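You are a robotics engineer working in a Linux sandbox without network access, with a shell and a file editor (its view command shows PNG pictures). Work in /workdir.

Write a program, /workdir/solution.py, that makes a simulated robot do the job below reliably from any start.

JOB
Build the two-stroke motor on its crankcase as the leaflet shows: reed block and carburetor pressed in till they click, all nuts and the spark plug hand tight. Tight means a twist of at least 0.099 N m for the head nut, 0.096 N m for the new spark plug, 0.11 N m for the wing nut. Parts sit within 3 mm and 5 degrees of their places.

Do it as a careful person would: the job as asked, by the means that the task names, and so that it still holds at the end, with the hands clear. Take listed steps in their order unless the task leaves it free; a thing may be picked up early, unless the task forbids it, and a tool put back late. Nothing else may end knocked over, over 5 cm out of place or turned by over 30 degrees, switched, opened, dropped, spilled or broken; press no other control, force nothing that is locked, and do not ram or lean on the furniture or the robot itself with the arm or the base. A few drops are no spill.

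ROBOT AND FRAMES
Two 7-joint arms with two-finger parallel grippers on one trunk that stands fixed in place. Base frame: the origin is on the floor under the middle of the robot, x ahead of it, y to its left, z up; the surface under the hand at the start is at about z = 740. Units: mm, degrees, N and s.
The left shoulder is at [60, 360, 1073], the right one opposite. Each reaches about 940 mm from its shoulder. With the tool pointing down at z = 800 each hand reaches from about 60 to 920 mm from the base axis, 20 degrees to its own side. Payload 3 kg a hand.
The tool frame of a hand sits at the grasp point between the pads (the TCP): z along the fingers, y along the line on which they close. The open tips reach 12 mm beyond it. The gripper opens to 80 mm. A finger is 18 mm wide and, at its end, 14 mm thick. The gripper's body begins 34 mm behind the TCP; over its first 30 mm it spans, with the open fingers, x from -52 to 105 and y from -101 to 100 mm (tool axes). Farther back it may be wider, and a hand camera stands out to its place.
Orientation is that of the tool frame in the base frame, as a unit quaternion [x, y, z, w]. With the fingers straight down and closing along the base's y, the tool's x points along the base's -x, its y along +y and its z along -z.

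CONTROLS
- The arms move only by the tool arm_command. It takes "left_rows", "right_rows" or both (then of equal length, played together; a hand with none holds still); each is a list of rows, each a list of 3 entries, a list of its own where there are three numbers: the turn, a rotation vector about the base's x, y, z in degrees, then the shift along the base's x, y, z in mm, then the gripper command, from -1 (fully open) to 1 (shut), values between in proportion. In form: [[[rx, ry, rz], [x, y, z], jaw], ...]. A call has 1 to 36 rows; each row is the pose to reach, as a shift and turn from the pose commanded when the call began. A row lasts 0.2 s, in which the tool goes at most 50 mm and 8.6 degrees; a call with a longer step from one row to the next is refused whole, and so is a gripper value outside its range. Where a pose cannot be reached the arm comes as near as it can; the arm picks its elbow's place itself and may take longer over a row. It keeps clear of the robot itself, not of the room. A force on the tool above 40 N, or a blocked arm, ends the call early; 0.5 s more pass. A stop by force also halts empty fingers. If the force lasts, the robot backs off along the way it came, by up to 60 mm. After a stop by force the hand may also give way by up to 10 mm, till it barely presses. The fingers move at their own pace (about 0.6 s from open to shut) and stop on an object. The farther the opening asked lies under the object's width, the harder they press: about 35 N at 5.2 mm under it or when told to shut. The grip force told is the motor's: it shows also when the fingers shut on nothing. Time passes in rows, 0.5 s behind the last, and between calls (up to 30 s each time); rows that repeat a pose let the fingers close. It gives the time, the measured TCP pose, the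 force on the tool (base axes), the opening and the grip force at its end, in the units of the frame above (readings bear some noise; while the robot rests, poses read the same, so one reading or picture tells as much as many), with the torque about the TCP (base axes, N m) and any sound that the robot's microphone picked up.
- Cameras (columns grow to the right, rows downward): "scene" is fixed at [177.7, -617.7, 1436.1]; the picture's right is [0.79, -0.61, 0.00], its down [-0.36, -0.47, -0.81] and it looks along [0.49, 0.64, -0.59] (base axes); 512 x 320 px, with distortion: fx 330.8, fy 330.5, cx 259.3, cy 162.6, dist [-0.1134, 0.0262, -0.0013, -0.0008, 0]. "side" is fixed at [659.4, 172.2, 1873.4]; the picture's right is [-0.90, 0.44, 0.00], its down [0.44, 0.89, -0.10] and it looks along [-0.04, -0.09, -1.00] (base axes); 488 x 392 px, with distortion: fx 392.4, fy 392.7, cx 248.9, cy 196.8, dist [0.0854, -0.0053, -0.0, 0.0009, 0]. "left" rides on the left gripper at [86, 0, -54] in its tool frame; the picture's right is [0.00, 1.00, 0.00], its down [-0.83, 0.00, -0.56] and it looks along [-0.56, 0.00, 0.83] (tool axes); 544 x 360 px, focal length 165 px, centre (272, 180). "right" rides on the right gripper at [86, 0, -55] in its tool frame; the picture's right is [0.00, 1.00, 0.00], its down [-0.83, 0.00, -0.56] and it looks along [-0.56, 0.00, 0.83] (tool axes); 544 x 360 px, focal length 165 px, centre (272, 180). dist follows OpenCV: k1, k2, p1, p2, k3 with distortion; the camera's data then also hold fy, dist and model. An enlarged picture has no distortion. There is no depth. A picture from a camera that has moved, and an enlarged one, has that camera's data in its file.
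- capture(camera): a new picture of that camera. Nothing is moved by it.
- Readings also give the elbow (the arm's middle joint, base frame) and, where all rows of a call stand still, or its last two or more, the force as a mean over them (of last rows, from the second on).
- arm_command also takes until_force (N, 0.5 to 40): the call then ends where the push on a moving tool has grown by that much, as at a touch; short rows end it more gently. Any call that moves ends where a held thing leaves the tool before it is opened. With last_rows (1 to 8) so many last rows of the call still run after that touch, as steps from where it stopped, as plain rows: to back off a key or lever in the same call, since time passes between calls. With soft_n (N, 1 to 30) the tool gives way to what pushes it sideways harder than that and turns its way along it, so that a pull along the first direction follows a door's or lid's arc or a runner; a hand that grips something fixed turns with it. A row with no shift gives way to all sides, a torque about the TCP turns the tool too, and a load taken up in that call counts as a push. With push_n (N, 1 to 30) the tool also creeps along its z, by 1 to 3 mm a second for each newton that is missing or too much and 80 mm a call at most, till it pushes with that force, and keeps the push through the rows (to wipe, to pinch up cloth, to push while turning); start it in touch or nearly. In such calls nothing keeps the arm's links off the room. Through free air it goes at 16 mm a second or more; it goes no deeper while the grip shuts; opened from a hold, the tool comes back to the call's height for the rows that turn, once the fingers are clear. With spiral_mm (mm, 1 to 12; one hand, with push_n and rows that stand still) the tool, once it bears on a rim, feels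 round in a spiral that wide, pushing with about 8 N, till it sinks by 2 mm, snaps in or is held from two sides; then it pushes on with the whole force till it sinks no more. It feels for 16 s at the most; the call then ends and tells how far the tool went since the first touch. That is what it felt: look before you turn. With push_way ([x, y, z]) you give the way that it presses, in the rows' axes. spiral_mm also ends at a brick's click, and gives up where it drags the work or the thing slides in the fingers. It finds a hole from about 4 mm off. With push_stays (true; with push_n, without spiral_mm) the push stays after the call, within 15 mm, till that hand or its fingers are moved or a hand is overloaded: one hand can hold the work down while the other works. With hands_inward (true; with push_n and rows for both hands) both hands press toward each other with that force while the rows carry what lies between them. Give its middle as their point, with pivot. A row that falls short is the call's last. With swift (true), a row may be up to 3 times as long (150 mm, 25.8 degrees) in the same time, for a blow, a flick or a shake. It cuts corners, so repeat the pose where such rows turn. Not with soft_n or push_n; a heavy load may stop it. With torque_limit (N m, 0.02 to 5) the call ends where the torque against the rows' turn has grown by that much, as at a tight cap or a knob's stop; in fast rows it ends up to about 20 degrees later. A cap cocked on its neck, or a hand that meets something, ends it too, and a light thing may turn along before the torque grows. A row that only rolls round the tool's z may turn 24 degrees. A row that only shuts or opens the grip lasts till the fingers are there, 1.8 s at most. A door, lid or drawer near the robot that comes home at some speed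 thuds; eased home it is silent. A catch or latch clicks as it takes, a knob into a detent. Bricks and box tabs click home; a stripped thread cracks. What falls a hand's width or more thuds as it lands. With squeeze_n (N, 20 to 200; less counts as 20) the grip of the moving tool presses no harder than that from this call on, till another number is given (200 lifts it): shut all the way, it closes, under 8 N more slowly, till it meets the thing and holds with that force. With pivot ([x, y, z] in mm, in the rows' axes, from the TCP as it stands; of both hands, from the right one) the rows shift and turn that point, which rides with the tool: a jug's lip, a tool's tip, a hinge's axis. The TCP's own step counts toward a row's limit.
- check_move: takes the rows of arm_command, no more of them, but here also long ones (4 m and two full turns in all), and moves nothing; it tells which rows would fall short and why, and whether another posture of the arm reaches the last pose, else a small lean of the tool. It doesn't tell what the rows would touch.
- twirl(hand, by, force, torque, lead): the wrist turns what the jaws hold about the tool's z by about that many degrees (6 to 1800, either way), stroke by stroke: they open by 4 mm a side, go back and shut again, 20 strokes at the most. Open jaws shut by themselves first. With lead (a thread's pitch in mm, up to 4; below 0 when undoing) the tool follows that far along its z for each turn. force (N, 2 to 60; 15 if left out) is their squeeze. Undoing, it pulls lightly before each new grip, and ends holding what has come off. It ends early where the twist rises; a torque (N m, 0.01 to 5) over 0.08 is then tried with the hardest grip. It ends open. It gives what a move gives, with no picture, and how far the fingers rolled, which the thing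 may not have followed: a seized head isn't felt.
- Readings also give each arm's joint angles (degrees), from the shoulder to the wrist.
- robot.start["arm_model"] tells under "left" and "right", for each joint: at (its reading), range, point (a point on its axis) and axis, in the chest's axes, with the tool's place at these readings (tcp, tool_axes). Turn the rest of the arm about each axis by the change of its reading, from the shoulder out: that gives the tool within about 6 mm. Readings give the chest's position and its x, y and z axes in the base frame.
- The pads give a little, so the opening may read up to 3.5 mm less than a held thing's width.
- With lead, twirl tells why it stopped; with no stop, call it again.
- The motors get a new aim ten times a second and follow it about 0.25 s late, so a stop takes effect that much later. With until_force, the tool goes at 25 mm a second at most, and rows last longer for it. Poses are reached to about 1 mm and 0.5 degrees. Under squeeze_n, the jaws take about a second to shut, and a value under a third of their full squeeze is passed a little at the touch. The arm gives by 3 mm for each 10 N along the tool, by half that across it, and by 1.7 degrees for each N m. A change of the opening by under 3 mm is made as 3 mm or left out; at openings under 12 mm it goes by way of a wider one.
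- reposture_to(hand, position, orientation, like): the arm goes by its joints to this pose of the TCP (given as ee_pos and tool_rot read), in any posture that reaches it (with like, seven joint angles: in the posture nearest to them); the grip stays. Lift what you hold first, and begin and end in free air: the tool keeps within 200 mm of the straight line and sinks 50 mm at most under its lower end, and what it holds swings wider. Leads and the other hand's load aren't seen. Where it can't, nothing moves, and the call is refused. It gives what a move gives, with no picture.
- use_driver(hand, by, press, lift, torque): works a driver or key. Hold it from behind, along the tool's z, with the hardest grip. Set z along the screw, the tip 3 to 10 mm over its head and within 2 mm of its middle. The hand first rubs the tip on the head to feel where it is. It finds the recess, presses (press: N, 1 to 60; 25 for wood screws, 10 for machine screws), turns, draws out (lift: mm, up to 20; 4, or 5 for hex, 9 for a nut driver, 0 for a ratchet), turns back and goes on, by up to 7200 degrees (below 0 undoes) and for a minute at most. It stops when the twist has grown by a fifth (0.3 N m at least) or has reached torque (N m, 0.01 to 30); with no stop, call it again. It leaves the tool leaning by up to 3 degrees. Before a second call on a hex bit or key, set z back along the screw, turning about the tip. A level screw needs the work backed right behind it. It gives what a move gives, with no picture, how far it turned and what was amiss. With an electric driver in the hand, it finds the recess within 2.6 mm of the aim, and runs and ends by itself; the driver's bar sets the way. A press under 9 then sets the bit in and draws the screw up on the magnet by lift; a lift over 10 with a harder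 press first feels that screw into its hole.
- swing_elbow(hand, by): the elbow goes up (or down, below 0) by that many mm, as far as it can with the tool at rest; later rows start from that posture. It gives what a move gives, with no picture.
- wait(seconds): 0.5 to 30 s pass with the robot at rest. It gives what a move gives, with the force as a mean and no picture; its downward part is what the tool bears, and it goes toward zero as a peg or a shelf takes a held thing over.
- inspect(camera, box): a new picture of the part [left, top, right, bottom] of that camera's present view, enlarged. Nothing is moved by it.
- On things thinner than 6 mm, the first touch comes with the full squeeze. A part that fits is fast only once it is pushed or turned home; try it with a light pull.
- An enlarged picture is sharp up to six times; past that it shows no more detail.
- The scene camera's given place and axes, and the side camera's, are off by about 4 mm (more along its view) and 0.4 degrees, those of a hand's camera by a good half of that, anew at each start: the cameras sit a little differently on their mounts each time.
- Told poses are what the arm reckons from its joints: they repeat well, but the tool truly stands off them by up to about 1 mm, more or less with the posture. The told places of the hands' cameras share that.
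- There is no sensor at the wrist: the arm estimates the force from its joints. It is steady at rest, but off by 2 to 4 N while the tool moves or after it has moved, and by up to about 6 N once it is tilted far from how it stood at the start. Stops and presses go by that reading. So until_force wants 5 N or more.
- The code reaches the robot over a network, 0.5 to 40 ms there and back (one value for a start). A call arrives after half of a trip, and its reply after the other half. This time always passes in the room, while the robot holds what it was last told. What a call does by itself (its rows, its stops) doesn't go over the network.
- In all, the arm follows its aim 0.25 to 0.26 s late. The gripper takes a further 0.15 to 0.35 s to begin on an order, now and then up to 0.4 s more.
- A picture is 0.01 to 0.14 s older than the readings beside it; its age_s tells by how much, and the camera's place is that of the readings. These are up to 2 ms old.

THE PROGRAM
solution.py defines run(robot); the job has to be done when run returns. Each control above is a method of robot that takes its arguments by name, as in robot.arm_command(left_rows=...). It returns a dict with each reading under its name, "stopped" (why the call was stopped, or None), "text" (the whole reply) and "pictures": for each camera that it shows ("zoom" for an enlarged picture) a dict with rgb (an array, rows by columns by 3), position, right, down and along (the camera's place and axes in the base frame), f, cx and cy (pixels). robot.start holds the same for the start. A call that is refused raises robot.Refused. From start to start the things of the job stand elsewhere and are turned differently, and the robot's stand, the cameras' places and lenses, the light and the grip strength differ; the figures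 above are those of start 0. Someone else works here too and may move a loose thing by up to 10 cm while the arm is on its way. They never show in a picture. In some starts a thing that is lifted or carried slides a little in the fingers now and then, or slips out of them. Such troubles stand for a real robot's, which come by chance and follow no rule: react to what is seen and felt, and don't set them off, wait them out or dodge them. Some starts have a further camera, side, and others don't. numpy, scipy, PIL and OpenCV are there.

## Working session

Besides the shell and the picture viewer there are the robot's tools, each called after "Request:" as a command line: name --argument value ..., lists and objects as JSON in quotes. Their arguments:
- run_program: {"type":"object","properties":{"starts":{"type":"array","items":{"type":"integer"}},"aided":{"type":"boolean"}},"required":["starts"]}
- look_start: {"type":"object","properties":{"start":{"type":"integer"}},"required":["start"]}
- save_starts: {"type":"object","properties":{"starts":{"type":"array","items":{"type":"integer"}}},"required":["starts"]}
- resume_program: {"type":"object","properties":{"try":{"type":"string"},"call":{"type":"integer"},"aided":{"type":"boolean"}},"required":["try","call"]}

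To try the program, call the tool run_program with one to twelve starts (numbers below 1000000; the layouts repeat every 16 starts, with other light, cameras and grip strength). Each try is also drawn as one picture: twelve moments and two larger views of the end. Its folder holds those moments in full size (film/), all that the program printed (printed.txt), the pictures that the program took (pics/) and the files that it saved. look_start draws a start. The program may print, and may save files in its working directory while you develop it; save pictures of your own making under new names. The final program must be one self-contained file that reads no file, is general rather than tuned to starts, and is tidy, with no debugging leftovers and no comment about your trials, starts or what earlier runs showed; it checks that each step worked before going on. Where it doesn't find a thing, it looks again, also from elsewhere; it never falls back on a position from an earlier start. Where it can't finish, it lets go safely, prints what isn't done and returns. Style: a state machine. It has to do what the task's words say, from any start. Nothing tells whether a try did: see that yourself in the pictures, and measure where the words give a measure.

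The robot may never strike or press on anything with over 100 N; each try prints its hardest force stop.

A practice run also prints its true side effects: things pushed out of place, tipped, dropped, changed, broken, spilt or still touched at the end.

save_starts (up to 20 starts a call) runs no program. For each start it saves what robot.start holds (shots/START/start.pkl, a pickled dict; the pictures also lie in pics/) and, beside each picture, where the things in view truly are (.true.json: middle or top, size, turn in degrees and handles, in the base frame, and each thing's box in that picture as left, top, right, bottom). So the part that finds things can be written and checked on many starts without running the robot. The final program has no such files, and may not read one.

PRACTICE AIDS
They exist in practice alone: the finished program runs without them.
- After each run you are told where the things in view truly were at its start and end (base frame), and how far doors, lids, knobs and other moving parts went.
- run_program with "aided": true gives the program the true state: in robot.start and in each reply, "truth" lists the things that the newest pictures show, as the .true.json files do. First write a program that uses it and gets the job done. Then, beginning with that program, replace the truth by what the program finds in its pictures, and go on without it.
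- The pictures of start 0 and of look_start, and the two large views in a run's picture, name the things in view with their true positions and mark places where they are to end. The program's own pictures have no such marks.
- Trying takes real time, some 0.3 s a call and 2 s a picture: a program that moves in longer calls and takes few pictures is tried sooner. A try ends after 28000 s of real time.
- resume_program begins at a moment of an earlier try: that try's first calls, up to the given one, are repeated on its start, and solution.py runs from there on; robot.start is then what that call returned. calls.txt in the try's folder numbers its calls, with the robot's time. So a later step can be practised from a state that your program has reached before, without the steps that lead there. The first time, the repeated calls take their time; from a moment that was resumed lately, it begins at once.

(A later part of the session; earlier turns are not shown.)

Request:
run_program --starts '[216,217,218,219,220,221]'

```text
start 216: the program ran to its end; ended at 1896 s after 801 calls; force stops 0; side effects: ts nut1 on the floor; picture: runs/069_start216/film.png
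truly, at the start (base frame, mm): base gasket middle [695.0, 378.0, 761.0], turned -96.0 degrees; finned cylinder middle [825.0, 205.0, 766.0], turned -62.0 degrees; head gasket middle [684.0, 259.0, 761.0], turned -96.0 degrees; cylinder head middle [830.0, 391.0, 754.0], turned -116.0 degrees; head washer middle [625.0, 400.0, 760.0], turned -96.0 degrees; head washer middle [620.0, 350.0, 760.0], turned -96.0 degrees; head washer middle [615.0, 301.0, 760.0], turned -96.0 degrees; head washer middle [611.0, 251.0, 760.0], turned -96.0 degrees; filter dish middle [747.0, -147.0, 745.0], turned -92.0 degrees; pleated filter middle [717.0, -242.0, 754.0], turned -104.0 degrees; filter cover middle [744.0, -323.0, 745.0], turned -83.0 degrees; head nut middle [604.0, -142.0, 746.0], turned -97.0 degrees; head nut middle [610.0, -200.0, 746.0], turned -70.0 degrees; head nut middle [648.0, -104.0, 746.0], turned -42.0 degrees; head nut middle [575.0, -262.0, 746.0], turned -39.0 degrees; new spark plug middle [827.0, -198.0, 789.0], turned -78.0 degrees
truly, at the end (base frame, mm): base gasket middle [735.0, 81.0, 821.0], turned -90.0 degrees; finned cylinder middle [735.0, 89.0, 848.0], turned -90.0 degrees; head gasket middle [735.0, 81.0, 874.0], turned -90.0 degrees; cylinder head middle [735.0, 81.0, 889.0], turned 90.0 degrees; filter dish middle [747.0, -147.0, 745.0], turned -92.0 degrees; pleated filter middle [717.0, -242.0, 754.0], turned -104.0 degrees; filter cover middle [744.0, -323.0, 745.0], turned -83.0 degrees; head nut middle [755.0, 53.0, 909.0], turned -118.0 degrees; head nut middle [474.0, -1144.0, 7.0], turned 61.0 degrees; head nut middle [715.0, 107.0, 909.0], turned -105.0 degrees; head nut middle [755.0, 107.0, 909.0], turned 11.0 degrees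; new spark plug middle [827.0, -198.0, 789.0], turned -78.0 degrees; reed block middle [841.0, -263.0, 766.0], turned -78.0 degrees; small carburetor middle [859.0, -347.0, 804.0], turned -78.0 degrees; wing nut middle [586.0, -359.0, 749.0], turned -91.0 degrees
head nut: stopped in row 11 (left hand): the held thing left the tool; the commanded pose is now the measured one
head nut: the head nut isn't in sight
head nut: the head nut isn't in sight
head nut: the arm fell short
head nut: no hand can get at it
head nut: no hand can get at it
head nut: the head nut isn't in sight
head nut: the head nut isn't where it was
head nut: the head nut isn't in sight
head nut: the head nut isn't where it was
The head nut isn't anywhere in sight.
Not done: head nut, spark plug, reed block, carburetor, filter dish, pleated filter, filter cover, wing nut

start 217: the program ran to its end; ended at 1834 s after 632 calls; force stops 0; side effects: none; picture: runs/069_start217/film.png
truly, at the start (base frame, mm): base gasket middle [712.0, 374.0, 761.0], turned -95.0 degrees; finned cylinder middle [829.0, 232.0, 766.0], turned -103.0 degrees; head gasket middle [703.0, 255.0, 761.0], turned -95.0 degrees; cylinder head middle [819.0, 401.0, 754.0], turned -106.0 degrees; head washer middle [642.0, 395.0, 760.0], turned -95.0 degrees; head washer middle [638.0, 345.0, 760.0], turned -95.0 degrees; head washer middle [634.0, 295.0, 760.0], turned -95.0 degrees; head washer middle [630.0, 245.0, 760.0], turned -95.0 degrees; filter dish middle [751.0, -133.0, 745.0], turned -104.0 degrees; pleated filter middle [791.0, -213.0, 754.0], turned -89.0 degrees; filter cover middle [778.0, -375.0, 745.0], turned -108.0 degrees; head nut middle [574.0, -88.0, 746.0], turned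 -113.0 degrees; head nut middle [613.0, -68.0, 746.0], turned -50.0 degrees; head nut middle [583.0, -207.0, 746.0], turned -42.0 degrees; head nut middle [632.0, -186.0, 746.0], turned -34.0 degrees; new spark plug middle [878.0, -142.0, 789.0], turned -92.0 degrees
truly, at the end (base frame, mm): base gasket middle [735.0, 80.0, 821.0], turned -90.0 degrees; finned cylinder middle [735.0, 88.0, 848.0], turned -90.0 degrees; head gasket middle [735.0, 80.0, 874.0], turned -90.0 degrees; cylinder head middle [735.0, 80.0, 889.0], turned 90.0 degrees; head washer middle [714.0, 54.0, 901.0], turned 10.0 degrees; head washer middle [755.0, 53.0, 901.0], turned -37.0 degrees; filter dish middle [735.0, -22.0, 889.0], turned -135.0 degrees; pleated filter middle [736.0, -21.0, 900.0], turned -75.0 degrees; filter cover middle [735.0, -22.0, 912.0], turned -47.0 degrees; head nut middle [755.0, 107.0, 909.0], turned -113.0 degrees; head nut middle [715.0, 107.0, 909.0], turned -109.0 degrees; head nut middle [755.0, 53.0, 909.0], turned -66.0 degrees; head nut middle [715.0, 53.0, 909.0], turned -68.0 degrees; new spark plug middle [735.0, 80.0, 926.0], turned -120.0 degrees; reed block middle [735.0, -22.0, 820.0], turned 90.0 degrees; small carburetor middle [736.0, -36.0, 879.0], turned -89.0 degrees
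The motor is built.

start 218: the program ran to its end; ended at 2071 s after 751 calls; force stops 0; side effects: none; picture: runs/069_start218/film.png
truly, at the start (base frame, mm): base gasket middle [699.0, 394.0, 761.0], turned -95.0 degrees; finned cylinder middle [820.0, 228.0, 766.0], turned -79.0 degrees; head gasket middle [689.0, 274.0, 761.0], turned -95.0 degrees; cylinder head middle [811.0, 384.0, 754.0], turned -108.0 degrees; head washer middle [629.0, 415.0, 760.0], turned -95.0 degrees; head washer middle [625.0, 365.0, 760.0], turned -95.0 degrees; head washer middle [620.0, 315.0, 760.0], turned -95.0 degrees; head washer middle [616.0, 266.0, 760.0], turned -95.0 degrees; filter dish middle [738.0, -151.0, 745.0], turned -93.0 degrees; pleated filter middle [731.0, -244.0, 754.0], turned -82.0 degrees; filter cover middle [743.0, -357.0, 745.0], turned -59.0 degrees; head nut middle [549.0, -47.0, 746.0], turned -99.0 degrees; head nut middle [579.0, -127.0, 746.0], turned -87.0 degrees; head nut middle [650.0, -199.0, 746.0], turned -33.0 degrees; head nut middle [626.0, -252.0, 746.0], turned -38.0 degrees; new spark plug middle [871.0, -139.0, 789.0], turned -93.0 degrees
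truly, at the end (base frame, mm): base gasket middle [735.0, 80.0, 821.0], turned -90.0 degrees; finned cylinder middle [735.0, 88.0, 848.0], turned -90.0 degrees; head gasket middle [735.0, 80.0, 874.0], turned -90.0 degrees; cylinder head middle [736.0, 80.0, 889.0], turned 90.0 degrees; filter dish middle [736.0, -23.0, 888.0], turned -111.0 degrees; pleated filter middle [736.0, -22.0, 900.0], turned -71.0 degrees; filter cover middle [736.0, -23.0, 911.0], turned -34.0 degrees; head nut middle [715.0, 107.0, 909.0], turned -104.0 degrees; head nut middle [755.0, 53.0, 909.0], turned -56.0 degrees; head nut middle [715.0, 53.0, 909.0], turned -71.0 degrees; head nut middle [755.0, 107.0, 909.0], turned -47.0 degrees; new spark plug middle [736.0, 80.0, 926.0], turned -120.0 degrees; reed block middle [735.0, -22.0, 820.0], turned 90.0 degrees; small carburetor middle [736.0, -37.0, 879.0], turned -88.0 degrees; wing nut middle [735.0, -22.0, 925.0], turned 22.0 degrees
head nut: it isn't between the fingers
The motor is built.

start 219: the program ran to its end; ended at 1982 s after 675 calls; force stops 0; side effects: none; picture: runs/069_start219/film.png
truly, at the start (base frame, mm): base gasket middle [687.0, 360.0, 761.0], turned -76.0 degrees; finned cylinder middle [859.0, 227.0, 766.0], turned -85.0 degrees; head gasket middle [716.0, 244.0, 761.0], turned -76.0 degrees; cylinder head middle [848.0, 410.0, 754.0], turned -58.0 degrees; head washer middle [613.0, 357.0, 760.0], turned -76.0 degrees; head washer middle [625.0, 309.0, 760.0], turned -76.0 degrees; head washer middle [638.0, 260.0, 760.0], turned -76.0 degrees; head washer middle [650.0, 212.0, 760.0], turned -76.0 degrees; filter dish middle [743.0, -148.0, 745.0], turned -61.0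 degrees; pleated filter middle [744.0, -230.0, 754.0], turned -92.0 degrees; filter cover middle [746.0, -328.0, 745.0], turned -89.0 degrees; head nut middle [574.0, -71.0, 746.0], turned -59.0 degrees; head nut middle [656.0, -172.0, 746.0], turned -62.0 degrees; head nut middle [690.0, -231.0, 746.0], turned -82.0 degrees; head nut middle [588.0, -231.0, 746.0], turned -53.0 degrees; new spark plug middle [896.0, -179.0, 789.0], turned -113.0 degrees
truly, at the end (base frame, mm): base gasket middle [735.0, 80.0, 821.0], turned -90.0 degrees; finned cylinder middle [735.0, 88.0, 848.0], turned -90.0 degrees; head gasket middle [735.0, 80.0, 874.0], turned -91.0 degrees; cylinder head middle [735.0, 81.0, 889.0], turned -91.0 degrees; head washer middle [715.0, 54.0, 901.0], turned 12.0 degrees; head washer middle [755.0, 107.0, 901.0], turned 13.0 degrees; head washer middle [715.0, 108.0, 901.0], turned -17.0 degrees; head washer middle [755.0, 53.0, 901.0], turned -34.0 degrees; filter dish middle [735.0, -22.0, 889.0], turned -76.0 degrees; pleated filter middle [735.0, -22.0, 900.0], turned -78.0 degrees; filter cover middle [735.0, -22.0, 912.0], turned -59.0 degrees; head nut middle [755.0, 53.0, 909.0], turned -58.0 degrees; head nut middle [715.0, 53.0, 909.0], turned -49.0 degrees; head nut middle [755.0, 107.0, 909.0], turned -50.0 degrees; head nut middle [715.0, 107.0, 909.0], turned -45.0 degrees; new spark plug middle [735.0, 81.0, 926.0], turned -135.0 degrees
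The motor is built.

start 220: the program ran to its end; ended at 2052 s after 583 calls; force stops 0; side effects: none; picture: runs/069_start220/film.png
truly, at the start (base frame, mm): base gasket middle [652.0, 380.0, 761.0], turned -88.0 degrees; finned cylinder middle [822.0, 264.0, 766.0], turned -61.0 degrees; head gasket middle [657.0, 260.0, 761.0], turned -88.0 degrees; cylinder head middle [773.0, 421.0, 754.0], turned -92.0 degrees; head washer middle [579.0, 392.0, 760.0], turned -88.0 degrees; head washer middle [581.0, 342.0, 760.0], turned -88.0 degrees; head washer middle [583.0, 292.0, 760.0], turned -88.0 degrees; head washer middle [585.0, 242.0, 760.0], turned -88.0 degrees; filter dish middle [742.0, -140.0, 745.0], turned -98.0 degrees; pleated filter middle [740.0, -216.0, 754.0], turned -92.0 degrees; filter cover middle [728.0, -323.0, 745.0], turned -96.0 degrees; head nut middle [641.0, -9.0, 746.0], turned -108.0 degrees; head nut middle [680.0, -181.0, 746.0], turned -49.0 degrees; head nut middle [671.0, -133.0, 746.0], turned -49.0 degrees; head nut middle [628.0, -171.0, 746.0], turned -10.0 degrees; new spark plug middle [837.0, -179.0, 789.0], turned -85.0 degrees
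truly, at the end (base frame, mm): base gasket middle [735.0, 80.0, 821.0], turned -90.0 degrees; finned cylinder middle [735.0, 88.0, 848.0], turned -90.0 degrees; head gasket middle [735.0, 80.0, 874.0], turned -90.0 degrees; cylinder head middle [735.0, 80.0, 889.0], turned -91.0 degrees; head washer middle [715.0, 54.0, 901.0], turned 15.0 degrees; head washer middle [755.0, 107.0, 901.0], turned 14.0 degrees; head washer middle [715.0, 107.0, 901.0], turned -14.0 degrees; head washer middle [755.0, 53.0, 901.0], turned -29.0 degrees; filter dish middle [742.0, -140.0, 745.0], turned -98.0 degrees; pleated filter middle [740.0, -216.0, 754.0], turned -92.0 degrees; filter cover middle [728.0, -323.0, 745.0], turned -96.0 degrees; head nut middle [715.0, 107.0, 909.0], turned -103.0 degrees; head nut middle [715.0, 53.0, 909.0], turned -61.0 degrees; head nut middle [755.0, 107.0, 909.0], turned -106.0 degrees; head nut middle [755.0, 53.0, 909.0], turned 4.0 degrees; new spark plug middle [881.0, 65.0, 748.0], turned -172.0 degrees
head nut: stopped in row 6 (left hand): the held thing left the tool; the commanded pose is now the measured one
head nut: it isn't between the fingers
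spark plug: stopped in row 10 (right hand): the held thing left the tool; the commanded pose is now the measured one
spark plug: no hand can get at it
spark plug: the spark plug isn't in sight
spark plug: the spark plug isn't in sight
spark plug: the spark plug isn't in sight
The spark plug isn't anywhere in sight.
Not done: spark plug, reed block, carburetor, filter dish, pleated filter, filter cover, wing nut

start 221: the program ran to its end; ended at 1963 s after 724 calls; force stops 0; side effects: none; picture: runs/069_start221/film.png
truly, at the start (base frame, mm): base gasket middle [689.0, 420.0, 761.0], turned -96.0 degrees; finned cylinder middle [826.0, 219.0, 766.0], turned -106.0 degrees; head gasket middle [676.0, 301.0, 761.0], turned -96.0 degrees; cylinder head middle [809.0, 405.0, 754.0], turned -63.0 degrees; head washer middle [619.0, 443.0, 760.0], turned -96.0 degrees; head washer middle [613.0, 393.0, 760.0], turned -96.0 degrees; head washer middle [608.0, 343.0, 760.0], turned -96.0 degrees; head washer middle [603.0, 293.0, 760.0], turned -96.0 degrees; filter dish middle [761.0, -122.0, 745.0], turned -86.0 degrees; pleated filter middle [787.0, -265.0, 754.0], turned -81.0 degrees; filter cover middle [815.0, -366.0, 745.0], turned -88.0 degrees; head nut middle [628.0, -62.0, 746.0], turned -83.0 degrees; head nut middle [683.0, -125.0, 746.0], turned -67.0 degrees; head nut middle [569.0, -87.0, 746.0], turned -70.0 degrees; head nut middle [700.0, -311.0, 746.0], turned -40.0 degrees; new spark plug middle [913.0, -166.0, 789.0], turned -80.0 degrees
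truly, at the end (base frame, mm): base gasket middle [736.0, 80.0, 821.0], turned -90.0 degrees; finned cylinder middle [735.0, 88.0, 848.0], turned -90.0 degrees; head gasket middle [735.0, 80.0, 874.0], turned -90.0 degrees; cylinder head middle [735.0, 80.0, 889.0], turned -90.0 degrees; head washer middle [755.0, 53.0, 901.0], turned 174.0 degrees; head washer middle [756.0, 107.0, 901.0], turned 7.0 degrees; filter dish middle [734.0, -22.0, 888.0], turned -121.0 degrees; pleated filter middle [734.0, -23.0, 900.0], turned -56.0 degrees; filter cover middle [734.0, -22.0, 912.0], turned -35.0 degrees; head nut middle [755.0, 53.0, 909.0], turned -114.0 degrees; head nut middle [755.0, 107.0, 909.0], turned -46.0 degrees; head nut middle [715.0, 107.0, 909.0], turned -41.0 degrees; head nut middle [715.0, 53.0, 909.0], turned -31.0 degrees; new spark plug middle [735.0, 80.0, 926.0], turned -105.0 degrees; reed block middle [735.0, -22.0, 820.0], turned 89.0 degrees; small carburetor middle [735.0, -36.0, 879.0], turned -89.0 degrees
cylinder: stopped in row 6 (left hand): the force on the tool changed by as much as was asked; the commanded pose now lies on the row's line, as far along as the tool got
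The motor is built.
```

```bash
cd /workdir; ls runs/069_start216 runs/069_start220; cat runs/069_start216/printed.txt | head -20; grep -n "left the tool" runs/069_start2*/calls.txt | cut -c1-400; sed -n 1,5p runs/069_start216/calls.txt | cut -c1-300
```

```text
runs/069_start216:
calls.txt
film
film.png
pics
printed.txt
solution.py

runs/069_start220:
calls.txt
film
film.png
pics
printed.txt
solution.py
head nut: stopped in row 11 (left hand): the held thing left the tool; the commanded pose is now the measured one
head nut: the head nut isn't in sight
head nut: the head nut isn't in sight
head nut: the arm fell short
head nut: no hand can get at it
head nut: no hand can get at it
head nut: the head nut isn't in sight
head nut: the head nut isn't where it was
head nut: the head nut isn't in sight
head nut: the head nut isn't where it was
The head nut isn't anywhere in sight.
Not done: head nut, spark plug, reed block, carburetor, filter dish, pleated filter, filter cover, wing nut
1 10.0 s arm_command
2 12.4 s arm_command
3 12.4 s inspect
4 15.4 s arm_command
5 15.4 s inspect
```

```bash
cd /workdir; sed -n 300,470p dev/p6_job.py
```

```text
        for shape in (BOARD, RACK):
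            clear, pose = max((seen for view, area, bench in sights for seen in sightings(view, shape, area, bench, 3)),
                              key=lambda seen: seen[0])
            if clear > 0.5 and norm((pose - self.fixtures.get(shape, pose))[:2, 3]) < 110:
                self.fixtures[shape] = frame((*pose[:2, 3], min(map(self.bench, self.hands))), yaw_of(pose))
        wanted, ground = self.wanted, self.terrain(self.hands[0], [])
        seen = [(float(thing.seen_closely), thing) for thing in self.loose]
        for sight, kind in itertools.product(sights, dict.fromkeys(wanted)):
            seen += things_seen(*sight, kind, wanted.count(kind), ground)
        self.loose = sort_out(seen, wanted)
        self.surveys += 1
        return self.choose

    def strays(self, hand, part, poses, middle, half):
        """Looks from these poses for a part within `half` of the middle; tells the likeliest finds first."""
        views, engine, hand.asked_gap = [], self.engine[hand], FULL_GAP
        for pose in poses:
            self.travel(hand, pose)
            views.append(hand.look(middle + square(half, half) * 1.2, 4 if half > 100 else None))
            views[-1].blockers += self.motor_solids(hand) + LEAFLET.placed(self.fixtures[LEAFLET])
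        ground = self.terrain(hand, [thing for thing in self.loose if thing.kind.shape.radius > 20], LEAFLET)
        seen = strays_seen(views, (middle[:2] - half, middle[:2] + half), self.bench(hand), part, ground)
        known = [thing for thing in self.loose if thing.kind.part.tint.red == part.tint.red] + self.false_finds
        known += [Thing(thing.kind, engine @ thing.pose) for thing in self.fitted if thing.kind is part]
        known += [Thing(HEAD_NUT, engine @ frame((*bolt, 0))) for bolt in BOLTS if part.shape.radius < 10]
        return sorted(((score, thing) for score, thing in seen if all(apart(thing, other) for other in known)),
                      key=lambda find: -find[0])

    def search(self):
        """Looks round the place where a part was lost, each time from elsewhere, and then closely at what it finds."""
        part = self.missing()[0]
        missed, origin = self.lost[part]
        for roll in SEARCH_ROLLS:
            if self.searches == len(SEARCHES):
                print(f"The {part.name} isn't anywhere in sight.")
                return self.give_up
            share, aside, half = SEARCHES[self.searches]
            place = missed + share * (origin - missed) + (0, aside, 0)
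            place[1] = np.clip(place[1], -520, 520)
            hand = self.nearer_hand(place)
            over = place + (*SURVEY_SHIFTS[self.searches % len(SURVEY_SHIFTS)], 260)
            self.searches += 1
            finds = self.strays(hand, part, [hand.leaning(over, 0, roll)], place, half)
            for find in sort_out(finds, [part] * 3):
                middle = find.pose[:3, 3]
                hand = self.nearer_hand(middle)
                poses = [hand.leaning(middle + 110 * UP, 0, roll) for roll in sorted(SEARCH_ROLLS)]
                close = self.strays(hand, part, poses, middle, find.kind.shape.radius + 12)
                note("stray", desc(find.pose), [(round(score, 2), desc(thing.pose), kname(thing.kind)) for score, thing in close[:3]])
                if close and close[0][0] > close[0][1].kind.clear:
                    self.loose.append(replace(close[0][1], seen_closely=True))
                    return self.choose
        raise Setback(f"the {part.name} isn't in sight")

    def tip_over(self):
        """Pushes a part that stands on its edge over onto its base, with the fingertips."""
        thing = next(thing for thing in self.loose if not thing.kind.grips)
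        way = -(thing.pose @ inverse(thing.kind.righting))[:3, 2] * (1, 1, 0)
        place = apply(thing.pose, (thing.kind.shape.hull[:, 2].max() + TIP - 10) * UP) - 38 * way
        hand, start = self.easiest([(hand, hand.leaning(place, lean, roll))
                                    for hand in self.hands for lean in (0, 15, 30) for roll in SEARCH_ROLLS], 0)
        self.travel(hand, shifted(start, 50 * UP))
        hand.set_gap(0)
        self.lose(thing, place + 80 * way)
        surely(hand.move(start, pace=5, until_force=8))
        hand.move(shifted(start, 58 * way), pace=4, until_force=15)
        surely(hand.move(shifted(hand.aim, 50 * UP)))
        return self.choose

    def draw_near(self):
        """Drags a part that stands too far out toward the nearer arm, with the fingertips pressed on its top."""
        thing, gap = next(thing for thing in self.loose if thing.kind.part is self.step[0]), 26
        top = apply(thing.pose, thing.kind.shape.hull[:, 2].max() * UP)
        hand = self.nearer_hand(top)
        way = hand.inward(top, UP)
        poses = [hand.leaning(top, lean, roll) for lean in range(0, 46, 5) for roll in ALL_ROUND]
        poses = [shifted(pose, (top[2] - apply(pose, finger_points(gap))[:, 2].min()) * UP) for pose in poses]
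        _, start = self.easiest([(hand, pose) for pose in poses], gap)
        self.lose(thing, top + DRAG * way)
        self.setbacks += 1
        if strain(hand, shifted(start, 6 * UP), gap, self.terrain(hand, self.loose))[0] == math.inf:
            raise Setback("no hand can reach it")
        self.travel(hand, shifted(start, 30 * UP))
        hand.set_gap(gap)
        hand.move(shifted(start, 8 * UP), pace=5, until_force=8)
        hand.move(shifted(start, -10 * UP), pace=1.5, until_force=6)
        hand.command([np.r_[share * DRAG * way, 0, 0, 0] for share in np.linspace(0, 1, 25)], push_n=9, push_way=(-UP).tolist())
        surely(hand.move(shifted(hand.aim, 50 * UP), pace=10))
        return self.survey

    # The states: fetching a part

    def choose(self):
        """Plans the present step, or first a move of a part to a handier place."""
        self.plan, self.tight, self.thread_left = None, False, WING_TRAVEL
        if len(self.fitted) == len(STEPS):
            return self.finish
        if self.missing():
            return self.search
        things = [thing for thing in self.loose if thing.kind.part is self.step[0]]
        if not things:
            raise Setback("not found")
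        if not things[0].kind.grips:
            return self.tip_over
        direct = (plan for thing in things for plan in self.to_seat(thing, self.terrain(self.hands[0], self.others(thing))))
        self.plan = self.relay(self.soon_hemmed_in()) or self.cheapest(direct) or self.relay(things)
        if self.plan:
            return self.approach
        thing, place = things[0], things[0].pose[:3, 3]
        if norm((place - self.nearer_hand(place).shoulder)[:2]) > FAR_OUT and thing.kind.rest == 0 and thing.kind.shape.radius > 20:
            return self.draw_near
        if thing.seen_closely:
            self.loose, self.false_finds = self.others(thing), self.false_finds + [thing]
        else:
            self.lose(thing, place)
        raise Setback("no hand can get at it")

    def to_seat(self, thing, terrain):
        part = thing.kind.part
        rise = part.entry - THREAD_LEAD if part.finish == "screw" else 0.0
        yaws = np.arange(0, 360, part.shape.period if part.shape.period > 60 else 15) + CARB_LEAD * (part is CARB)
        for hand in self.hands:
            yield from plans_for(hand, thing, terrain, part, shifted(self.seat(hand), rise * UP), yaws, part.release, False)

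    def to_spot(self, thing, terrain, becomes, spot, yaws=ALL_ROUND):
        spot = shifted(spot, -becomes.foot * UP)
        for hand in self.hands:
            for plan in plans_for(hand, thing, terrain, becomes, spot, yaws, (0, 10), True):
                yield replace(plan, spot=spot)

    def cheapest(self, plans):
        return min(plans, key=lambda plan: plan.cost + 60 * sum(map(plan.resembles, self.failed_plans)), default=None)

    def soon_hemmed_in(self):
        """The later parts that no hand could take any more once the present one is on the motor."""
        hand, kind = self.hands[0], self.step[0]
        terrain = self.terrain(hand, [Thing(kind, self.seat(hand))])
        return [thing for thing in self.loose if thing.kind.part is not kind and thing.kind.rest != RACK_HEIGHT and thing.kind.grips
                and not any(can_take(hand, thing, terrain) for hand in self.hands)]

    def relay(self, things):
        """A plan to set one of the things down on a bare place of the bench that both hands reach easily: upright if
        it can be, or else lying so that it can be taken on from there."""
        hand = self.hands[0]
        engine, bench = self.engine[hand], self.bench(hand)
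        places = [np.array([engine[0, 3] - back, y, bench]) for back in range(110, 201, 15) for y in range(-400, 401, 20)]
        places.sort(key=lambda place: max(norm((place - hand.shoulder)[:2]) for hand in self.hands))
        for thing in things:
            terrain, kind, part = self.terrain(hand, self.others(thing)), thing.kind, thing.kind.part
            patch = square(8, kind.shape.radius + 35) + UP
            bare = [place for place in places if terrain.headroom(place + patch)[-1] > 0
                    and all(apart(Thing(kind, frame(place)), other) for other in self.others(thing))]
            for place in bare[:24:4]:
                spot = frame(place, yaw_of(engine))
                plan = self.cheapest(self.to_spot(thing, terrain, part, spot)) if part.stands else None
                if plan is None and kind.upright:
                    laid = {yaw: Thing(kind, turned(spot, yaw)) for yaw in range(0, 360, 30)}
                    onward = {yaw: self.cheapest(self.to_seat(there, terrain))
                              or part.stands and self.cheapest(self.to_spot(there, terrain, part, spot)) for yaw, there in laid.items()}
                    plans = self.to_spot(thing, terrain, kind, spot, [yaw for yaw in laid if onward[yaw]])
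                    plan = self.cheapest(replace(plan, cost=plan.cost + onward[plan.yaw].cost) for plan in plans)
                if plan:
                    return plan
        return None

    def approach(self):
        """Goes over the part and takes a close look at it."""
        plan = self.plan
        hand, thing, shape = plan.hand, plan.thing, plan.thing.kind.shape
        hand.asked_gap = FULL_GAP
        self.travel(hand, shifted(plan.grasp, HOVER * UP))
```

```bash
cd /workdir; cat dev/p5_plan.py; cat dev/p3b_parts.py
```

```text
# ---------------------------------------------------------------- planning grasps and ways

MARGINS = (2, 4, 7, 12)
LEAST_REACH, LEAST_ROLL, LEAST_BEND = 7.0, 12.0, 3.0


class Terrain:
    """The heights of all that stands on the bench, on a 1 mm grid, widened by each of the margins."""
    CORNER, SIZE = np.array([380, -850]), np.array([800, 1600])

    def __init__(self, solids, bench):
        points = np.vstack([solid.points(1.5) for solid in solids])
        heights = np.full(self.SIZE, bench, np.float32)
        np.maximum.at(heights, self.cells(points), points[:, 2].astype(np.float32))
        self.bench, self.maps = bench, []
        for more in np.diff((0, *MARGINS)):
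            heights = cv2.dilate(heights, cv2.getStructuringElement(cv2.MORPH_ELLIPSE, (2 * more + 1, 2 * more + 1)))
            self.maps.append(heights)

    def cells(self, points):
        return tuple(np.clip(np.rint(points[:, :2] - self.CORNER).astype(int), 0, self.SIZE - 1).T)

    def rise(self, points):
        """How high the terrain is above the bench at these points."""
        return self.maps[0][self.cells(points)] - self.bench

    def headroom(self, points):
        """For each margin, how far the points are at least above the terrain."""
        cells = self.cells(points)
        return np.array([np.min(points[:, 2] - heights[cells]) for heights in self.maps])


BODY_POINTS = np.vstack([solid.points(3 if index < 4 else 12) for index, solid in enumerate(GRIPPER_BODY)])
BODY_POINTS = BODY_POINTS[(BODY_POINTS[:, 2] > -90) | (np.hypot(*BODY_POINTS[:, :2].T) < 47)]
FOREARM_POINTS = np.vstack([solid.points(15) for solid in FOREARM_BODY])


@functools.lru_cache(maxsize=None)
def finger_points(gap):
    return np.vstack([solid.points(3) for solid in finger_solids(gap)])


def headroom(hand, pose, gap, terrain):
    """For each margin, how far the hand could sink from this pose before it comes that near to anything."""
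    arm = terrain.headroom(apply(hand.forearm(pose)[0], FOREARM_POINTS))[-1] - 2 * np.array(MARGINS)
    body = terrain.headroom(apply(pose, BODY_POINTS)) - MARGINS
    return np.min([arm, body, terrain.headroom(apply(pose, finger_points(gap))) - 1.0], axis=0)


def strain(hand, pose, gap, terrain, give=0.0):
    """How awkward a pose is, infinite where it can't be taken, and how far it has to be raised (`give` at most)."""
    reach, roll = hand.spare_reach(pose), hand.spare_roll(pose)
    if reach < LEAST_REACH or roll < LEAST_ROLL or hand.forearm(pose)[1] < LEAST_BEND:
        return math.inf, 0.0
    room = headroom(hand, pose, gap, terrain)
    if room[0] + give < 0:
        return math.inf, 0.0
    raised = max(0.0, -room[1] if room[1] + give >= 0 else -room[0])
    tightness = np.dot(room + raised < 0, (0, 18, 6, 3))
    return tightness + 0.3 * raised + max(0, 25 - reach) + 0.3 * max(0, 50 - roll) + 0.02 * abs(hand.roll(pose)), raised


def hold_for(tip, place, angle, pitch):
    """The tool's pose in the frame of the part that it holds."""
    lean = math.radians(pitch)
    return frame((place, 0, tip + TIP * math.cos(lean) + 9 * abs(math.sin(lean))), angle, 180 + pitch)


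@functools.lru_cache(maxsize=None)
def holds_of(kind):
    """All holds in which the gripper's body keeps clear of the part, as (grip, tip, place, angle, pitch)."""
    holds = [(grip, *hold) for grip in kind.grips
             for hold in itertools.product(grip.tips, grip.places, grip.angles, range(-grip.pitch, grip.pitch + 1, 5))]
    return [hold for hold in holds
            if all(solid.distance(apply(hold_for(*hold[1:]), BODY_POINTS[::3])).min() > 3 for solid in kind.shape.solids)]


def can_take(hand, thing, terrain):
    return any(strain(hand, thing.pose @ hold_for(*hold), grip.open_gap, terrain)[0] < math.inf
               for grip, *hold in sorted(holds_of(thing.kind), key=lambda hold: abs(hold[-1])) if not grip.makeshift)


@dataclass
class Plan:
    """One hand's way to take a thing to its seat, or to a spot on the way, where it is turned by `yaw`,
    is of the kind `becomes` and is let go `release` above."""
    cost: float
    hand: Hand
    thing: Thing
    grip: Grip
    hold: np.ndarray
    rock: float
    grounded: bool
    yaw: float
    becomes: Kind
    release: float
    spot: np.ndarray = None

    @property
    def grasp(self):
        return self.thing.pose @ self.hold @ frame(roll=self.rock)

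    @property
    def righting(self):
        return righting(self.thing.kind, self.becomes)

    def resembles(self, other):
        return (self.hand is other.hand and norm((self.grasp - other.grasp)[:3, 3]) < 15
                and norm(turn_between(self.grasp, other.grasp)) < 30)

    def put_back(self):
        self.spot, self.yaw, self.becomes = self.thing.pose, 0, self.thing.kind


def righting(kind, becomes):
    return frame() if becomes is kind else kind.righting


def plans_for(hand, thing, terrain, becomes, goal, yaws, release, makeshift):
    """All ways in which the hand can take the thing to the goal, at one of the yaws, and let it go between the
    heights of `release`."""
    low, high = release
    upright = righting(thing.kind, becomes)

    @functools.lru_cache(maxsize=None)
    def setting_down(gap, tip, place, angle, pitch, yaw):
        pose = goal @ frame(yaw=yaw) @ upright @ hold_for(tip, place, angle, pitch)
        return strain(hand, shifted(pose, low * UP), gap, terrain, high - low)

    for grip, tip, place, angle, pitch in holds_of(thing.kind):
        if grip.makeshift and not makeshift:
            continue
        hold = hold_for(tip, place, angle, pitch)
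        awkward = max(0.8 * pitch, -2 * pitch) + 0.8 * (abs(place) - abs(grip.places[0])) + 1.5 * (tip - grip.tips[0])
        awkward += 30 * (tip == ON_GROUND) + 40 * grip.makeshift
        cost, rock = min((strain(hand, thing.pose @ hold @ frame(roll=rock), grip.open_gap, terrain)[0] + 4 * abs(rock), rock)
                         for rock in np.unique(np.linspace(-grip.rock, grip.rock, 7)))
        grasp = thing.pose @ hold @ frame(roll=rock)
        if cost == math.inf or terrain.headroom(apply(grasp, finger_points(grip.width + 5)))[0] < 1:
            continue
        grounded = tip == ON_GROUND and terrain.headroom(apply(grasp, finger_points(grip.open_gap)))[0] < 4
        for yaw in yaws:
            turns = (angle, pitch, yaw) if place or thing.kind.upright else ((angle + yaw) % 360, pitch, 0)
            more, raised = setting_down(grip.open_gap, tip, place, *turns)
            if more < math.inf:
                yield Plan(awkward + cost + more, hand, thing, grip, hold, rock, grounded, yaw, becomes, low + raised)


# ---------------------------------------------------------------- the parts and the leaflet's steps

@dataclass(frozen=True)
class Grip:
    """How the fingers may take a part: across what width, with their ends how high over the part's origin, from which
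    sides, leaning how far about the closing line (pitch) and across it (rock), and where along the part's x.
    A makeshift grip only serves to bring the part to a better place. In a blind one, the hand's camera can't judge
    where the part lies in the fingers."""
    width: float
    tips: tuple
    angles: tuple
    pitch: int = 0
    rock: int = 0
    places: tuple = (0,)
    room: float = 8.0
    squeeze: float = 200.0
    give: float = 4.0
    held_shape: Shape = None
    makeshift: bool = False
    blind: bool = False

    @property
    def open_gap(self):
        return self.width + 2 * self.room


@dataclass(frozen=True)
class Tint:
    """Limits of a top face's colour: log of red over green, and of green over blue."""
    radius: float
    height: float
    red: tuple = (-0.25, 0.28)
    yellow: tuple = (-0.25, 0.28)


@dataclass(frozen=True, eq=False)
class Kind:
    """A kind of part. It is laid out `rest` above the bench, meets its guide `entry` above its seat and may be let go
    between the two heights of `release` above it. A part that has fallen over is a kind of its own, with its origin
    on the ground; `righting` is where that origin goes when the part is stood up."""
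    name: str
    shape: Shape
    rest: float
    tint: Tint
    grips: tuple
    entry: float
    release: tuple
    finish: str = "drop"
    clear: float = 0.5
    stands: bool = True
    upright: "Kind" = None
    righting: np.ndarray = field(default_factory=frame)

    @property
    def part(self):
        return self.upright or self

    @property
    def foot(self):
        return 0.0 if self.upright else min(0.0, self.shape.hull[:, 2].min())

    def fallen(self, attitude, edges, *grips, lean=0.0):
        """This part lying in that attitude, in which it shows these edges. It may be stood up with some lean;
        with no grips, it is tipped over onto its base."""
        return replace(self, shape=self.shape.tipped(attitude, edges, 0.5), tint=None, grips=grips, clear=0.36, upright=self,
                       righting=frame(pitch=lean) @ inverse(attitude))


@dataclass(eq=False)
class Thing:
    kind: Kind
    pose: np.ndarray
    seen_closely: bool = False

    @property
    def solids(self):
        return self.kind.shape.placed(self.pose)


BY_SIDES, BY_ENDS = (0, 180), (90, 270)
BY_FLATS = tuple(range(30, 390, 60))
ALL_ROUND = tuple(range(0, 360, 15))
ON_GROUND = 0.7
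GASKET_GRIPS = (Grip(58, (-7.5, -2.5, ON_GROUND), BY_SIDES, pitch=25, places=(0, -10, 10), squeeze=20),
                Grip(58, (-2.5, ON_GROUND), BY_SIDES, pitch=45, places=(-22, 22), room=4, squeeze=20, makeshift=True),
                Grip(23.4, (-2.5, ON_GROUND), BY_ENDS, pitch=45, places=(-27.3, 27.3), room=3, squeeze=20, makeshift=True))

BASE_GASKET = Kind("base gasket", GASKET, 20, Tint(23, 1.5, (-1.5, -0.15), (-0.2, 0.8)), GASKET_GRIPS, STUD_TOP, (8, 66))
BARREL = Kind("cylinder", CYLINDER, 0, Tint(23, 52),
              (Grip(58, (29, 35, 41), BY_SIDES, pitch=30, rock=8, places=(0, -10, 10)),
               Grip(23.4, (33, 39), BY_ENDS, pitch=25, places=(27.3,), room=3)), 90.5, (0, 24))
HEAD_GASKET = Kind("head gasket", GASKET, 20, Tint(23, 1.5, (0.1, 1.0), (0.1, 1.0)), GASKET_GRIPS, 38.5, (9, 18))
CYLINDER_HEAD = Kind("cylinder head", HEAD, 0, Tint(7.5, 27),
                     (Grip(58, (4, 9, 13), BY_SIDES, pitch=30, rock=8),), 37, (0, 6), clear=0.45)
HEAD_WASHER = Kind("washer", WASHER, 18, Tint(5.3, 4, (-0.2, 0.6), (0.25, 1.4)),
                   (Grip(14.2, (-6.3, ON_GROUND), ALL_ROUND, room=6),
                    Grip(14.2, (ON_GROUND,), ALL_ROUND, pitch=45, room=4, makeshift=True)), 13, (7.3, 9.5))
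HEAD_NUT = Kind("head nut", NUT, 0, Tint(5, 12),
                (Grip(13, (2,), BY_FLATS, room=6), Grip(13, (2,), BY_FLATS, pitch=45, room=4, makeshift=True)), 9, (0, 0), "screw")
SPARK_PLUG = Kind("spark plug", PLUG, RACK_HEIGHT, Tint(1, 55),
                  (Grip(10.9, (26.5,), ALL_ROUND, pitch=50),), 10, (0, 0), "screw", 0.45, stands=False)
REED_BLOCK = Kind("reed block", REED, RACK_HEIGHT, Tint(12.8, 21),
                  (Grip(30.8, (10.5,), ALL_ROUND, pitch=50, room=6, squeeze=20, give=16, held_shape=FLANGE),),
                  20, (0, 0), "press")
CARB = Kind("carburetor", CARBURETOR, RACK_HEIGHT, Tint(12, 42),
            (Grip(4.6, (44,), ALL_ROUND, pitch=50),), 10, (0, 0), "press", 0.45)
FILTER_DISH = Kind("filter dish", DISH, 0, Tint(19, 3), (Grip(56, (2.8,), ALL_ROUND, pitch=30),), 43, (0, 0))
PLEATED_FILTER = Kind("pleated filter", FILTER, 0, Tint(18, 27.3, (0.3, 1.5), (0.2, 1.2)),
                      (Grip(47, (12,), ALL_ROUND, pitch=25, squeeze=20),), 40, (0, 0))
FILTER_COVER = Kind("filter cover", COVER, 0, Tint(18, 9.7, (0.3, 1.8), (-0.3, 0.3)),
                    (Grip(56, (2.4,), ALL_ROUND, pitch=25),), 12, (0, 0))
WING = Kind("wing nut", WING_NUT, 0, Tint(4.7, 9),
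            (Grip(31, (5,), BY_ENDS, room=6), Grip(31, (2,), BY_ENDS, pitch=45, room=4, makeshift=True)), 9, (7, 7), "spin", 0.38)

FALLEN = [
    HEAD_NUT.fallen(frame((-6, 0, 6.5), pitch=90) @ frame(yaw=30), NUT_SIDE,
                    Grip(14.6, (1.5,), BY_SIDES, pitch=50, places=(5, 2), room=5, makeshift=True), lean=15),
    SPARK_PLUG.fallen(frame((-20, 0, 8), pitch=90), PLUG_SIDE,
                      Grip(10.4, (2.5,), BY_SIDES, pitch=50, places=(20,), room=6, blind=True)),
    *(REED_BLOCK.fallen(frame((0, 0, height), pitch=tilt) @ frame(yaw=side), REED_SIDE,
                        Grip(30.8, (14.5,), BY_SIDES, pitch=50, places=(place,), room=6, squeeze=20, give=16, blind=True))
      for height, tilt, side, place in ((15, 55, 90, 20.6), (18.9, 66, 0, 22.8))),
    *(CARB.fallen(frame((-30, 0, 14.8), pitch=90) @ frame(yaw=side), CARBURETOR_SIDE,
                  Grip(4.6, (5,), BY_SIDES, pitch=55, places=(30,), room=6, blind=True)) for side in (-90, 90)),
    CYLINDER_HEAD.fallen(frame((0, 12, 29), roll=90), HEAD_SIDE),
]

CROSSWISE = [STUDS[index] for index in (3, 0, 1, 2)]

# Each step: the part, and its seat in the crankcase's frame.
STEPS = [
    (BASE_GASKET, (0, 0, 0)),
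    (BARREL, (0, 0, 1.5)),
    (HEAD_GASKET, (0, 0, 53.5)),
    (CYLINDER_HEAD, (0, 0, 55)),
    *((HEAD_WASHER, (*stud, 79)) for stud in CROSSWISE),
    *((HEAD_NUT, (*stud, 83)) for stud in CROSSWISE),
    (SPARK_PLUG, (0, 0, 83)),
    (REED_BLOCK, (*PORT, 0)),
    (CARB, (*PORT, 21)),
    (FILTER_DISH, (*PORT, 63)),
    (PLEATED_FILTER, (*PORT, 66)),
    (FILTER_COVER, (*PORT, 88)),
    (WING, (*PORT, 97)),
]
```

```bash
cd /workdir; cat dev/p4_hand.py
```

```text
# ---------------------------------------------------------------- the arms

FULL_GAP = 80.0
TIP = 12.0
WRIST_BACK, WRIST_ASIDE = 207.0, 88.0
UPPER_ARM, FOREARM, FOREARM_KINK = 326.6, 392.8, math.radians(12.1)
ROW_SHIFT, ROW_TURN, ROWS_PER_CALL = 45.0, 8.0, 36
MAX_ZOOM = 6.0

GRIPPER_BODY = [Solid(20, 102, 8, -95, -34), Solid(16, 16, 0, -83, -44, (-36, 0)), Solid(14, 14, 0, -78, -48, (93, 0)),
                Solid(30, 8, 0, -80, -52, (50, 0)), disc(46, -250, -90)]
FOREARM_BODY = [disc(54, -52, 130).placed(frame(roll=-90)), Solid(42, 42, 30, -230, 0, (0, 82))]


def finger_solids(gap):
    return [solid for side in (-1, 1) for solid in (Solid(9, 7, 0, -8, TIP, (0, side * (gap / 2 + 7))),
                                                    Solid(10.5, 13, 0, -34, -8, (0, side * (gap / 2 + 13))))]


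def between(start, end, share):
    return nudged(start, share * pose_error(start, end))


class Hand:
    """One arm with its gripper and camera."""

    def __init__(self, robot, side, sounds):
        self.robot, self.side, self.sign, self.sounds = robot, side, 1 if side == "left" else -1, sounds
        self.reading = robot.start
        model = robot.start["arm_model"][side]
        chest = np.array(robot.start["chest axes"], float)
        self.shoulder = np.array(robot.start["chest position"], float) + np.array(model["point"][0]) @ chest
        self.roll_range = model["range"][-1]
        self.correction, self.offset = np.eye(4), np.zeros(3)
        self.first_view = View(robot.start["pictures"][side], self.correction)
        self.mount = inverse(self.pose) @ self.first_view.told
        self.asked_gap, self.aim, self.calibrated = FULL_GAP, self.pose, False
        self.rest = self.leaning(self.shoulder + (330, -self.sign * 30, 40), 0, 0)

    @property
    def pose(self):
        pose = frame(self.reading[self.side + "_ee_pos"])
        pose[:3, :3] = Rotation.from_quat(self.reading[self.side + "_tool_rot"]).as_matrix()
        return pose

    @property
    def gap(self):
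        return float(self.reading[self.side + "_finger_gap"])

    @property
    def squeeze(self):
        return float(self.reading[self.side + "_finger_force"])

    @property
    def askew(self):
        """Whether the upper arm has rolled far from its usual posture, in which the elbow is up."""
        return abs(self.reading[self.side + "_joint angles"][2]) > 45

    # What the arm can reach

    def inward(self, place, axis):
        """The direction across the tool's axis in which the wrist joint lies."""
        way = self.shoulder - place
        return unit(way - (way @ axis) * axis)

    def wrist(self, pose):
        return pose[:3, 3] - WRIST_BACK * pose[:3, 2] + WRIST_ASIDE * self.inward(pose[:3, 3], pose[:3, 2])

    def spare_reach(self, pose):
        return UPPER_ARM + FOREARM - norm(self.wrist(pose) - self.shoulder)

    def within_reach(self, pose, spare):
        """The pose, drawn in toward the shoulder where it is too far."""
        while self.spare_reach(pose) < spare and norm((pose[:3, 3] - self.shoulder)[:2]) > 300:
            pose = shifted(pose, 3 * self.inward(pose[:3, 3], UP))
        return pose

    def forearm(self, pose):
        """The forearm's frame at the wrist with the elbow up (z along it, y toward its side cover), and the wrist's bend."""
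        out = frame(self.wrist(pose))
        way, axis = out[:3, 3] - self.shoulder, pose[:3, 2]
        dip = math.acos(min(1.0, (FOREARM ** 2 + way @ way - UPPER_ARM ** 2) / (2 * FOREARM * norm(way)))) + FOREARM_KINK
        across = unit(np.cross(UP, way))
        along = math.cos(dip) * unit(way) + math.sin(dip) * np.cross(across, unit(way))
        hinge = np.cross(along, axis)
        cover = -self.sign * unit(hinge)
        out[:3, :3] = np.column_stack([np.cross(cover, along), cover, along])
        return out, math.degrees(math.atan2(hinge @ across, along @ axis))

    def roll(self, pose):
        """The angle that the last joint takes at this pose."""
        inward = self.inward(pose[:3, 3], pose[:3, 2])
        angle = self.sign * math.degrees(math.atan2(inward @ pose[:3, 1], inward @ pose[:3, 0]))
        middle = sum(self.roll_range) / 2
        return middle + wrapped(angle - middle)

    def spare_roll(self, pose):
        roll = self.roll(pose)
        return min(roll - self.roll_range[0], self.roll_range[1] - roll)

    def posed(self, place, axis, roll):
        axis = unit(np.asarray(axis, float))
        inward, pose = self.inward(place, axis), frame(place)
        pose[:3, :3] = np.column_stack([inward, np.cross(axis, inward), axis])
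        return pose @ frame(yaw=-self.sign * roll)

    def leaning(self, place, lean, roll):
        """The tool at this place with its fingers leaning away from the shoulder by so many degrees."""
        place = np.asarray(place, float)
        return self.posed(place, -UP - math.tan(math.radians(lean)) * self.inward(place, UP), roll)

    def route(self, start, end, count):
        """Poses from start to end along which the last joint stays within its range."""
        shares = np.arange(1, count + 1) / count
        first, last = self.roll(start), self.roll(end)
        if abs(last - first) < 45:
            return [between(start, end, share) for share in shares]
        blends = [(1 - share) * start + share * end for share in shares]
        return [self.posed(blend[:3, 3], blend[:3, 2], first + share * (last - first)) for blend, share in zip(blends, shares)]

    # Moving

    def call(self, control, **arguments):
        reply = getattr(self.robot, control)(**arguments)
        self.sounds += re.findall("snap|pop", "".join(re.findall("heard:.*", reply["text"])))
        return reply

    def send(self, control, **arguments):
        try:
            self.reading = self.call(control, **arguments)
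        except self.robot.Refused as refusal:
            return f"the robot refused: {refusal}"
        self.aim = self.pose
        return self.reading["stopped"]

    def command(self, steps, **options):
        """Plays steps, each a shift and a turn from the present aim; tells why the call stopped, if it did."""
        jaw = float(np.clip(1 - 2 * self.asked_gap / FULL_GAP, -1, 1))
        rows = [[np.degrees(step[3:]).tolist(), step[:3].tolist(), jaw] for step in steps]
        aim = nudged(self.aim, steps[-1])
        stop = self.send("arm_command", **{self.side + "_rows": rows}, **options)
        if not stop and norm((aim - self.pose)[:3, 3]) < 2.5 and norm(turn_between(aim, self.pose)) < 1.5:
            self.aim = between(aim, self.pose, 0.25)
        return stop or ("the arm fell short" if norm((aim - self.pose)[:3, 3]) > 12 or norm(turn_between(aim, self.pose)) > 6 else None)

    def move(self, *goals, pace=ROW_SHIFT, **options):
        """Goes through the poses at so many mm a row; tells why it stopped short, if it did."""
        poses, start = [], self.aim
        for goal in goals:
            turn = max(norm(turn_between(start, goal)), abs(self.roll(goal) - self.roll(start)))
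            count = max(1, math.ceil(norm(goal[:3, 3] - start[:3, 3]) / pace), math.ceil(turn / ROW_TURN))
            while True:
                leg = self.route(start, goal, count)
                if all(norm(turn_between(a, b)) <= ROW_TURN for a, b in zip([start] + leg, leg)):
                    break
                count += 1
            poses, start = poses + leg, goal
        while poses:
            steps = [pose_error(self.aim, pose) for pose in poses[:ROWS_PER_CALL]]
            steps = list(itertools.takewhile(lambda step: norm(step[3:]) < 3.0, steps))
            stop = self.command(steps, **options)
            if stop:
                return stop
            poses = poses[len(steps):]
        return None

    def settle(self, goal, within):
        """Goes to the goal until it is hit closely: the joints move in small steps, so each go lands elsewhere."""
        for go in range(16):
            self.move(turned(goal, 0.7 * (-1) ** go))
            if go * within > 0.5 and norm((self.pose - goal)[:2, 3]) < within + 0.015 * go:
                return

    def straighten(self):
        self.send("reposture_to", hand=self.side, position=self.rest[:3, 3].tolist(),
                  orientation=Rotation.from_matrix(self.rest[:3, :3]).as_quat().tolist(),
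                  like=list(self.robot.start[self.side + "_joint angles"]))

    def roll_by(self, turn, pace, **options):
        """Rolls the tool about its own axis, by the last joint alone, at so many degrees a row."""
        turns = np.radians(np.linspace(0, turn, math.ceil(abs(turn) / pace) + 1)[1:])
        return self.command([np.r_[0, 0, 0, angle * self.pose[:3, 2]] for angle in turns], **options)

    def twirl(self, by, force=15, **options):
        return self.send("twirl", hand=self.side, by=by, force=force, **options)

    def push_down(self, force):
        """Presses straight down until the force is reached. The aim leans inward, as the arm gives outward under load."""
        way = 0.08 * self.inward(self.pose[:3, 3], UP) - UP
        return self.move(shifted(self.aim, (8 + 0.6 * force) * way), pace=0.75, until_force=force)

    def set_gap(self, gap, **options):
        self.asked_gap = gap
        return self.command([np.zeros(6)], **options)

    # Looking

    def settle_mount(self, poses, views):
        """Parts the camera's told place into its mount on the tool and an offset that is the same at all poses."""
        rows = np.vstack([np.hstack([pose[:3, :3], np.eye(3)[:, :2]]) for pose in poses])
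        apart = np.concatenate([(view.told - pose)[:3, 3] for pose, view in zip(poses, views)])
        self.mount[:3, 3], self.offset[:2] = np.split(np.linalg.lstsq(rows, apart, rcond=None)[0], [3])
        turns = Rotation.from_matrix([pose[:3, :3].T @ view.told[:3, :3] for pose, view in zip(poses, views)])
        self.mount[:3, :3] = turns.mean().as_matrix()
        for view in views:
            view.told = view.pose = shifted(view.told, -self.offset)

    def look(self, points, zoom=None):
        """An enlarged picture of the points. At a given zoom it is pieced together from as many as that takes."""
        base = self.first_view
        local = apply(inverse(self.pose @ self.mount @ self.correction), points)
        pixels = np.clip(base.centre + 0.5 + base.focal * local[:, :2] / np.maximum(local[:, 2:], 20), 0, base.size)
        low, high = pixels.min(0), pixels.max(0)
        zoom = zoom or float(np.clip(np.min(base.size / np.maximum(high - low, 1)), 1.1, MAX_ZOOM))
        tile = base.size / zoom
        counts = np.clip(np.ceil((high - low) / tile - 0.15), 1, int(zoom)).astype(int)
        corner = np.clip((low + high - counts * tile) / 2, 0, base.size - counts * tile)
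        boxes = [[corner + tile * (column, row) for column in range(counts[0])] for row in range(counts[1])]
        tiles = [[self.call("inspect", camera=self.side, box=np.r_[box, box + tile].tolist())["pictures"]["zoom"]
                  for box in row] for row in boxes]
        view = View({**tiles[0][0], "rgb": np.vstack([np.hstack([one["rgb"] for one in row]) for row in tiles])},
                    self.correction, self.offset)
        view.tool = view.told @ inverse(self.mount)
        view.blockers = [solid.placed(view.tool) for solid in finger_solids(self.gap) + GRIPPER_BODY[:1]]
        return view
```

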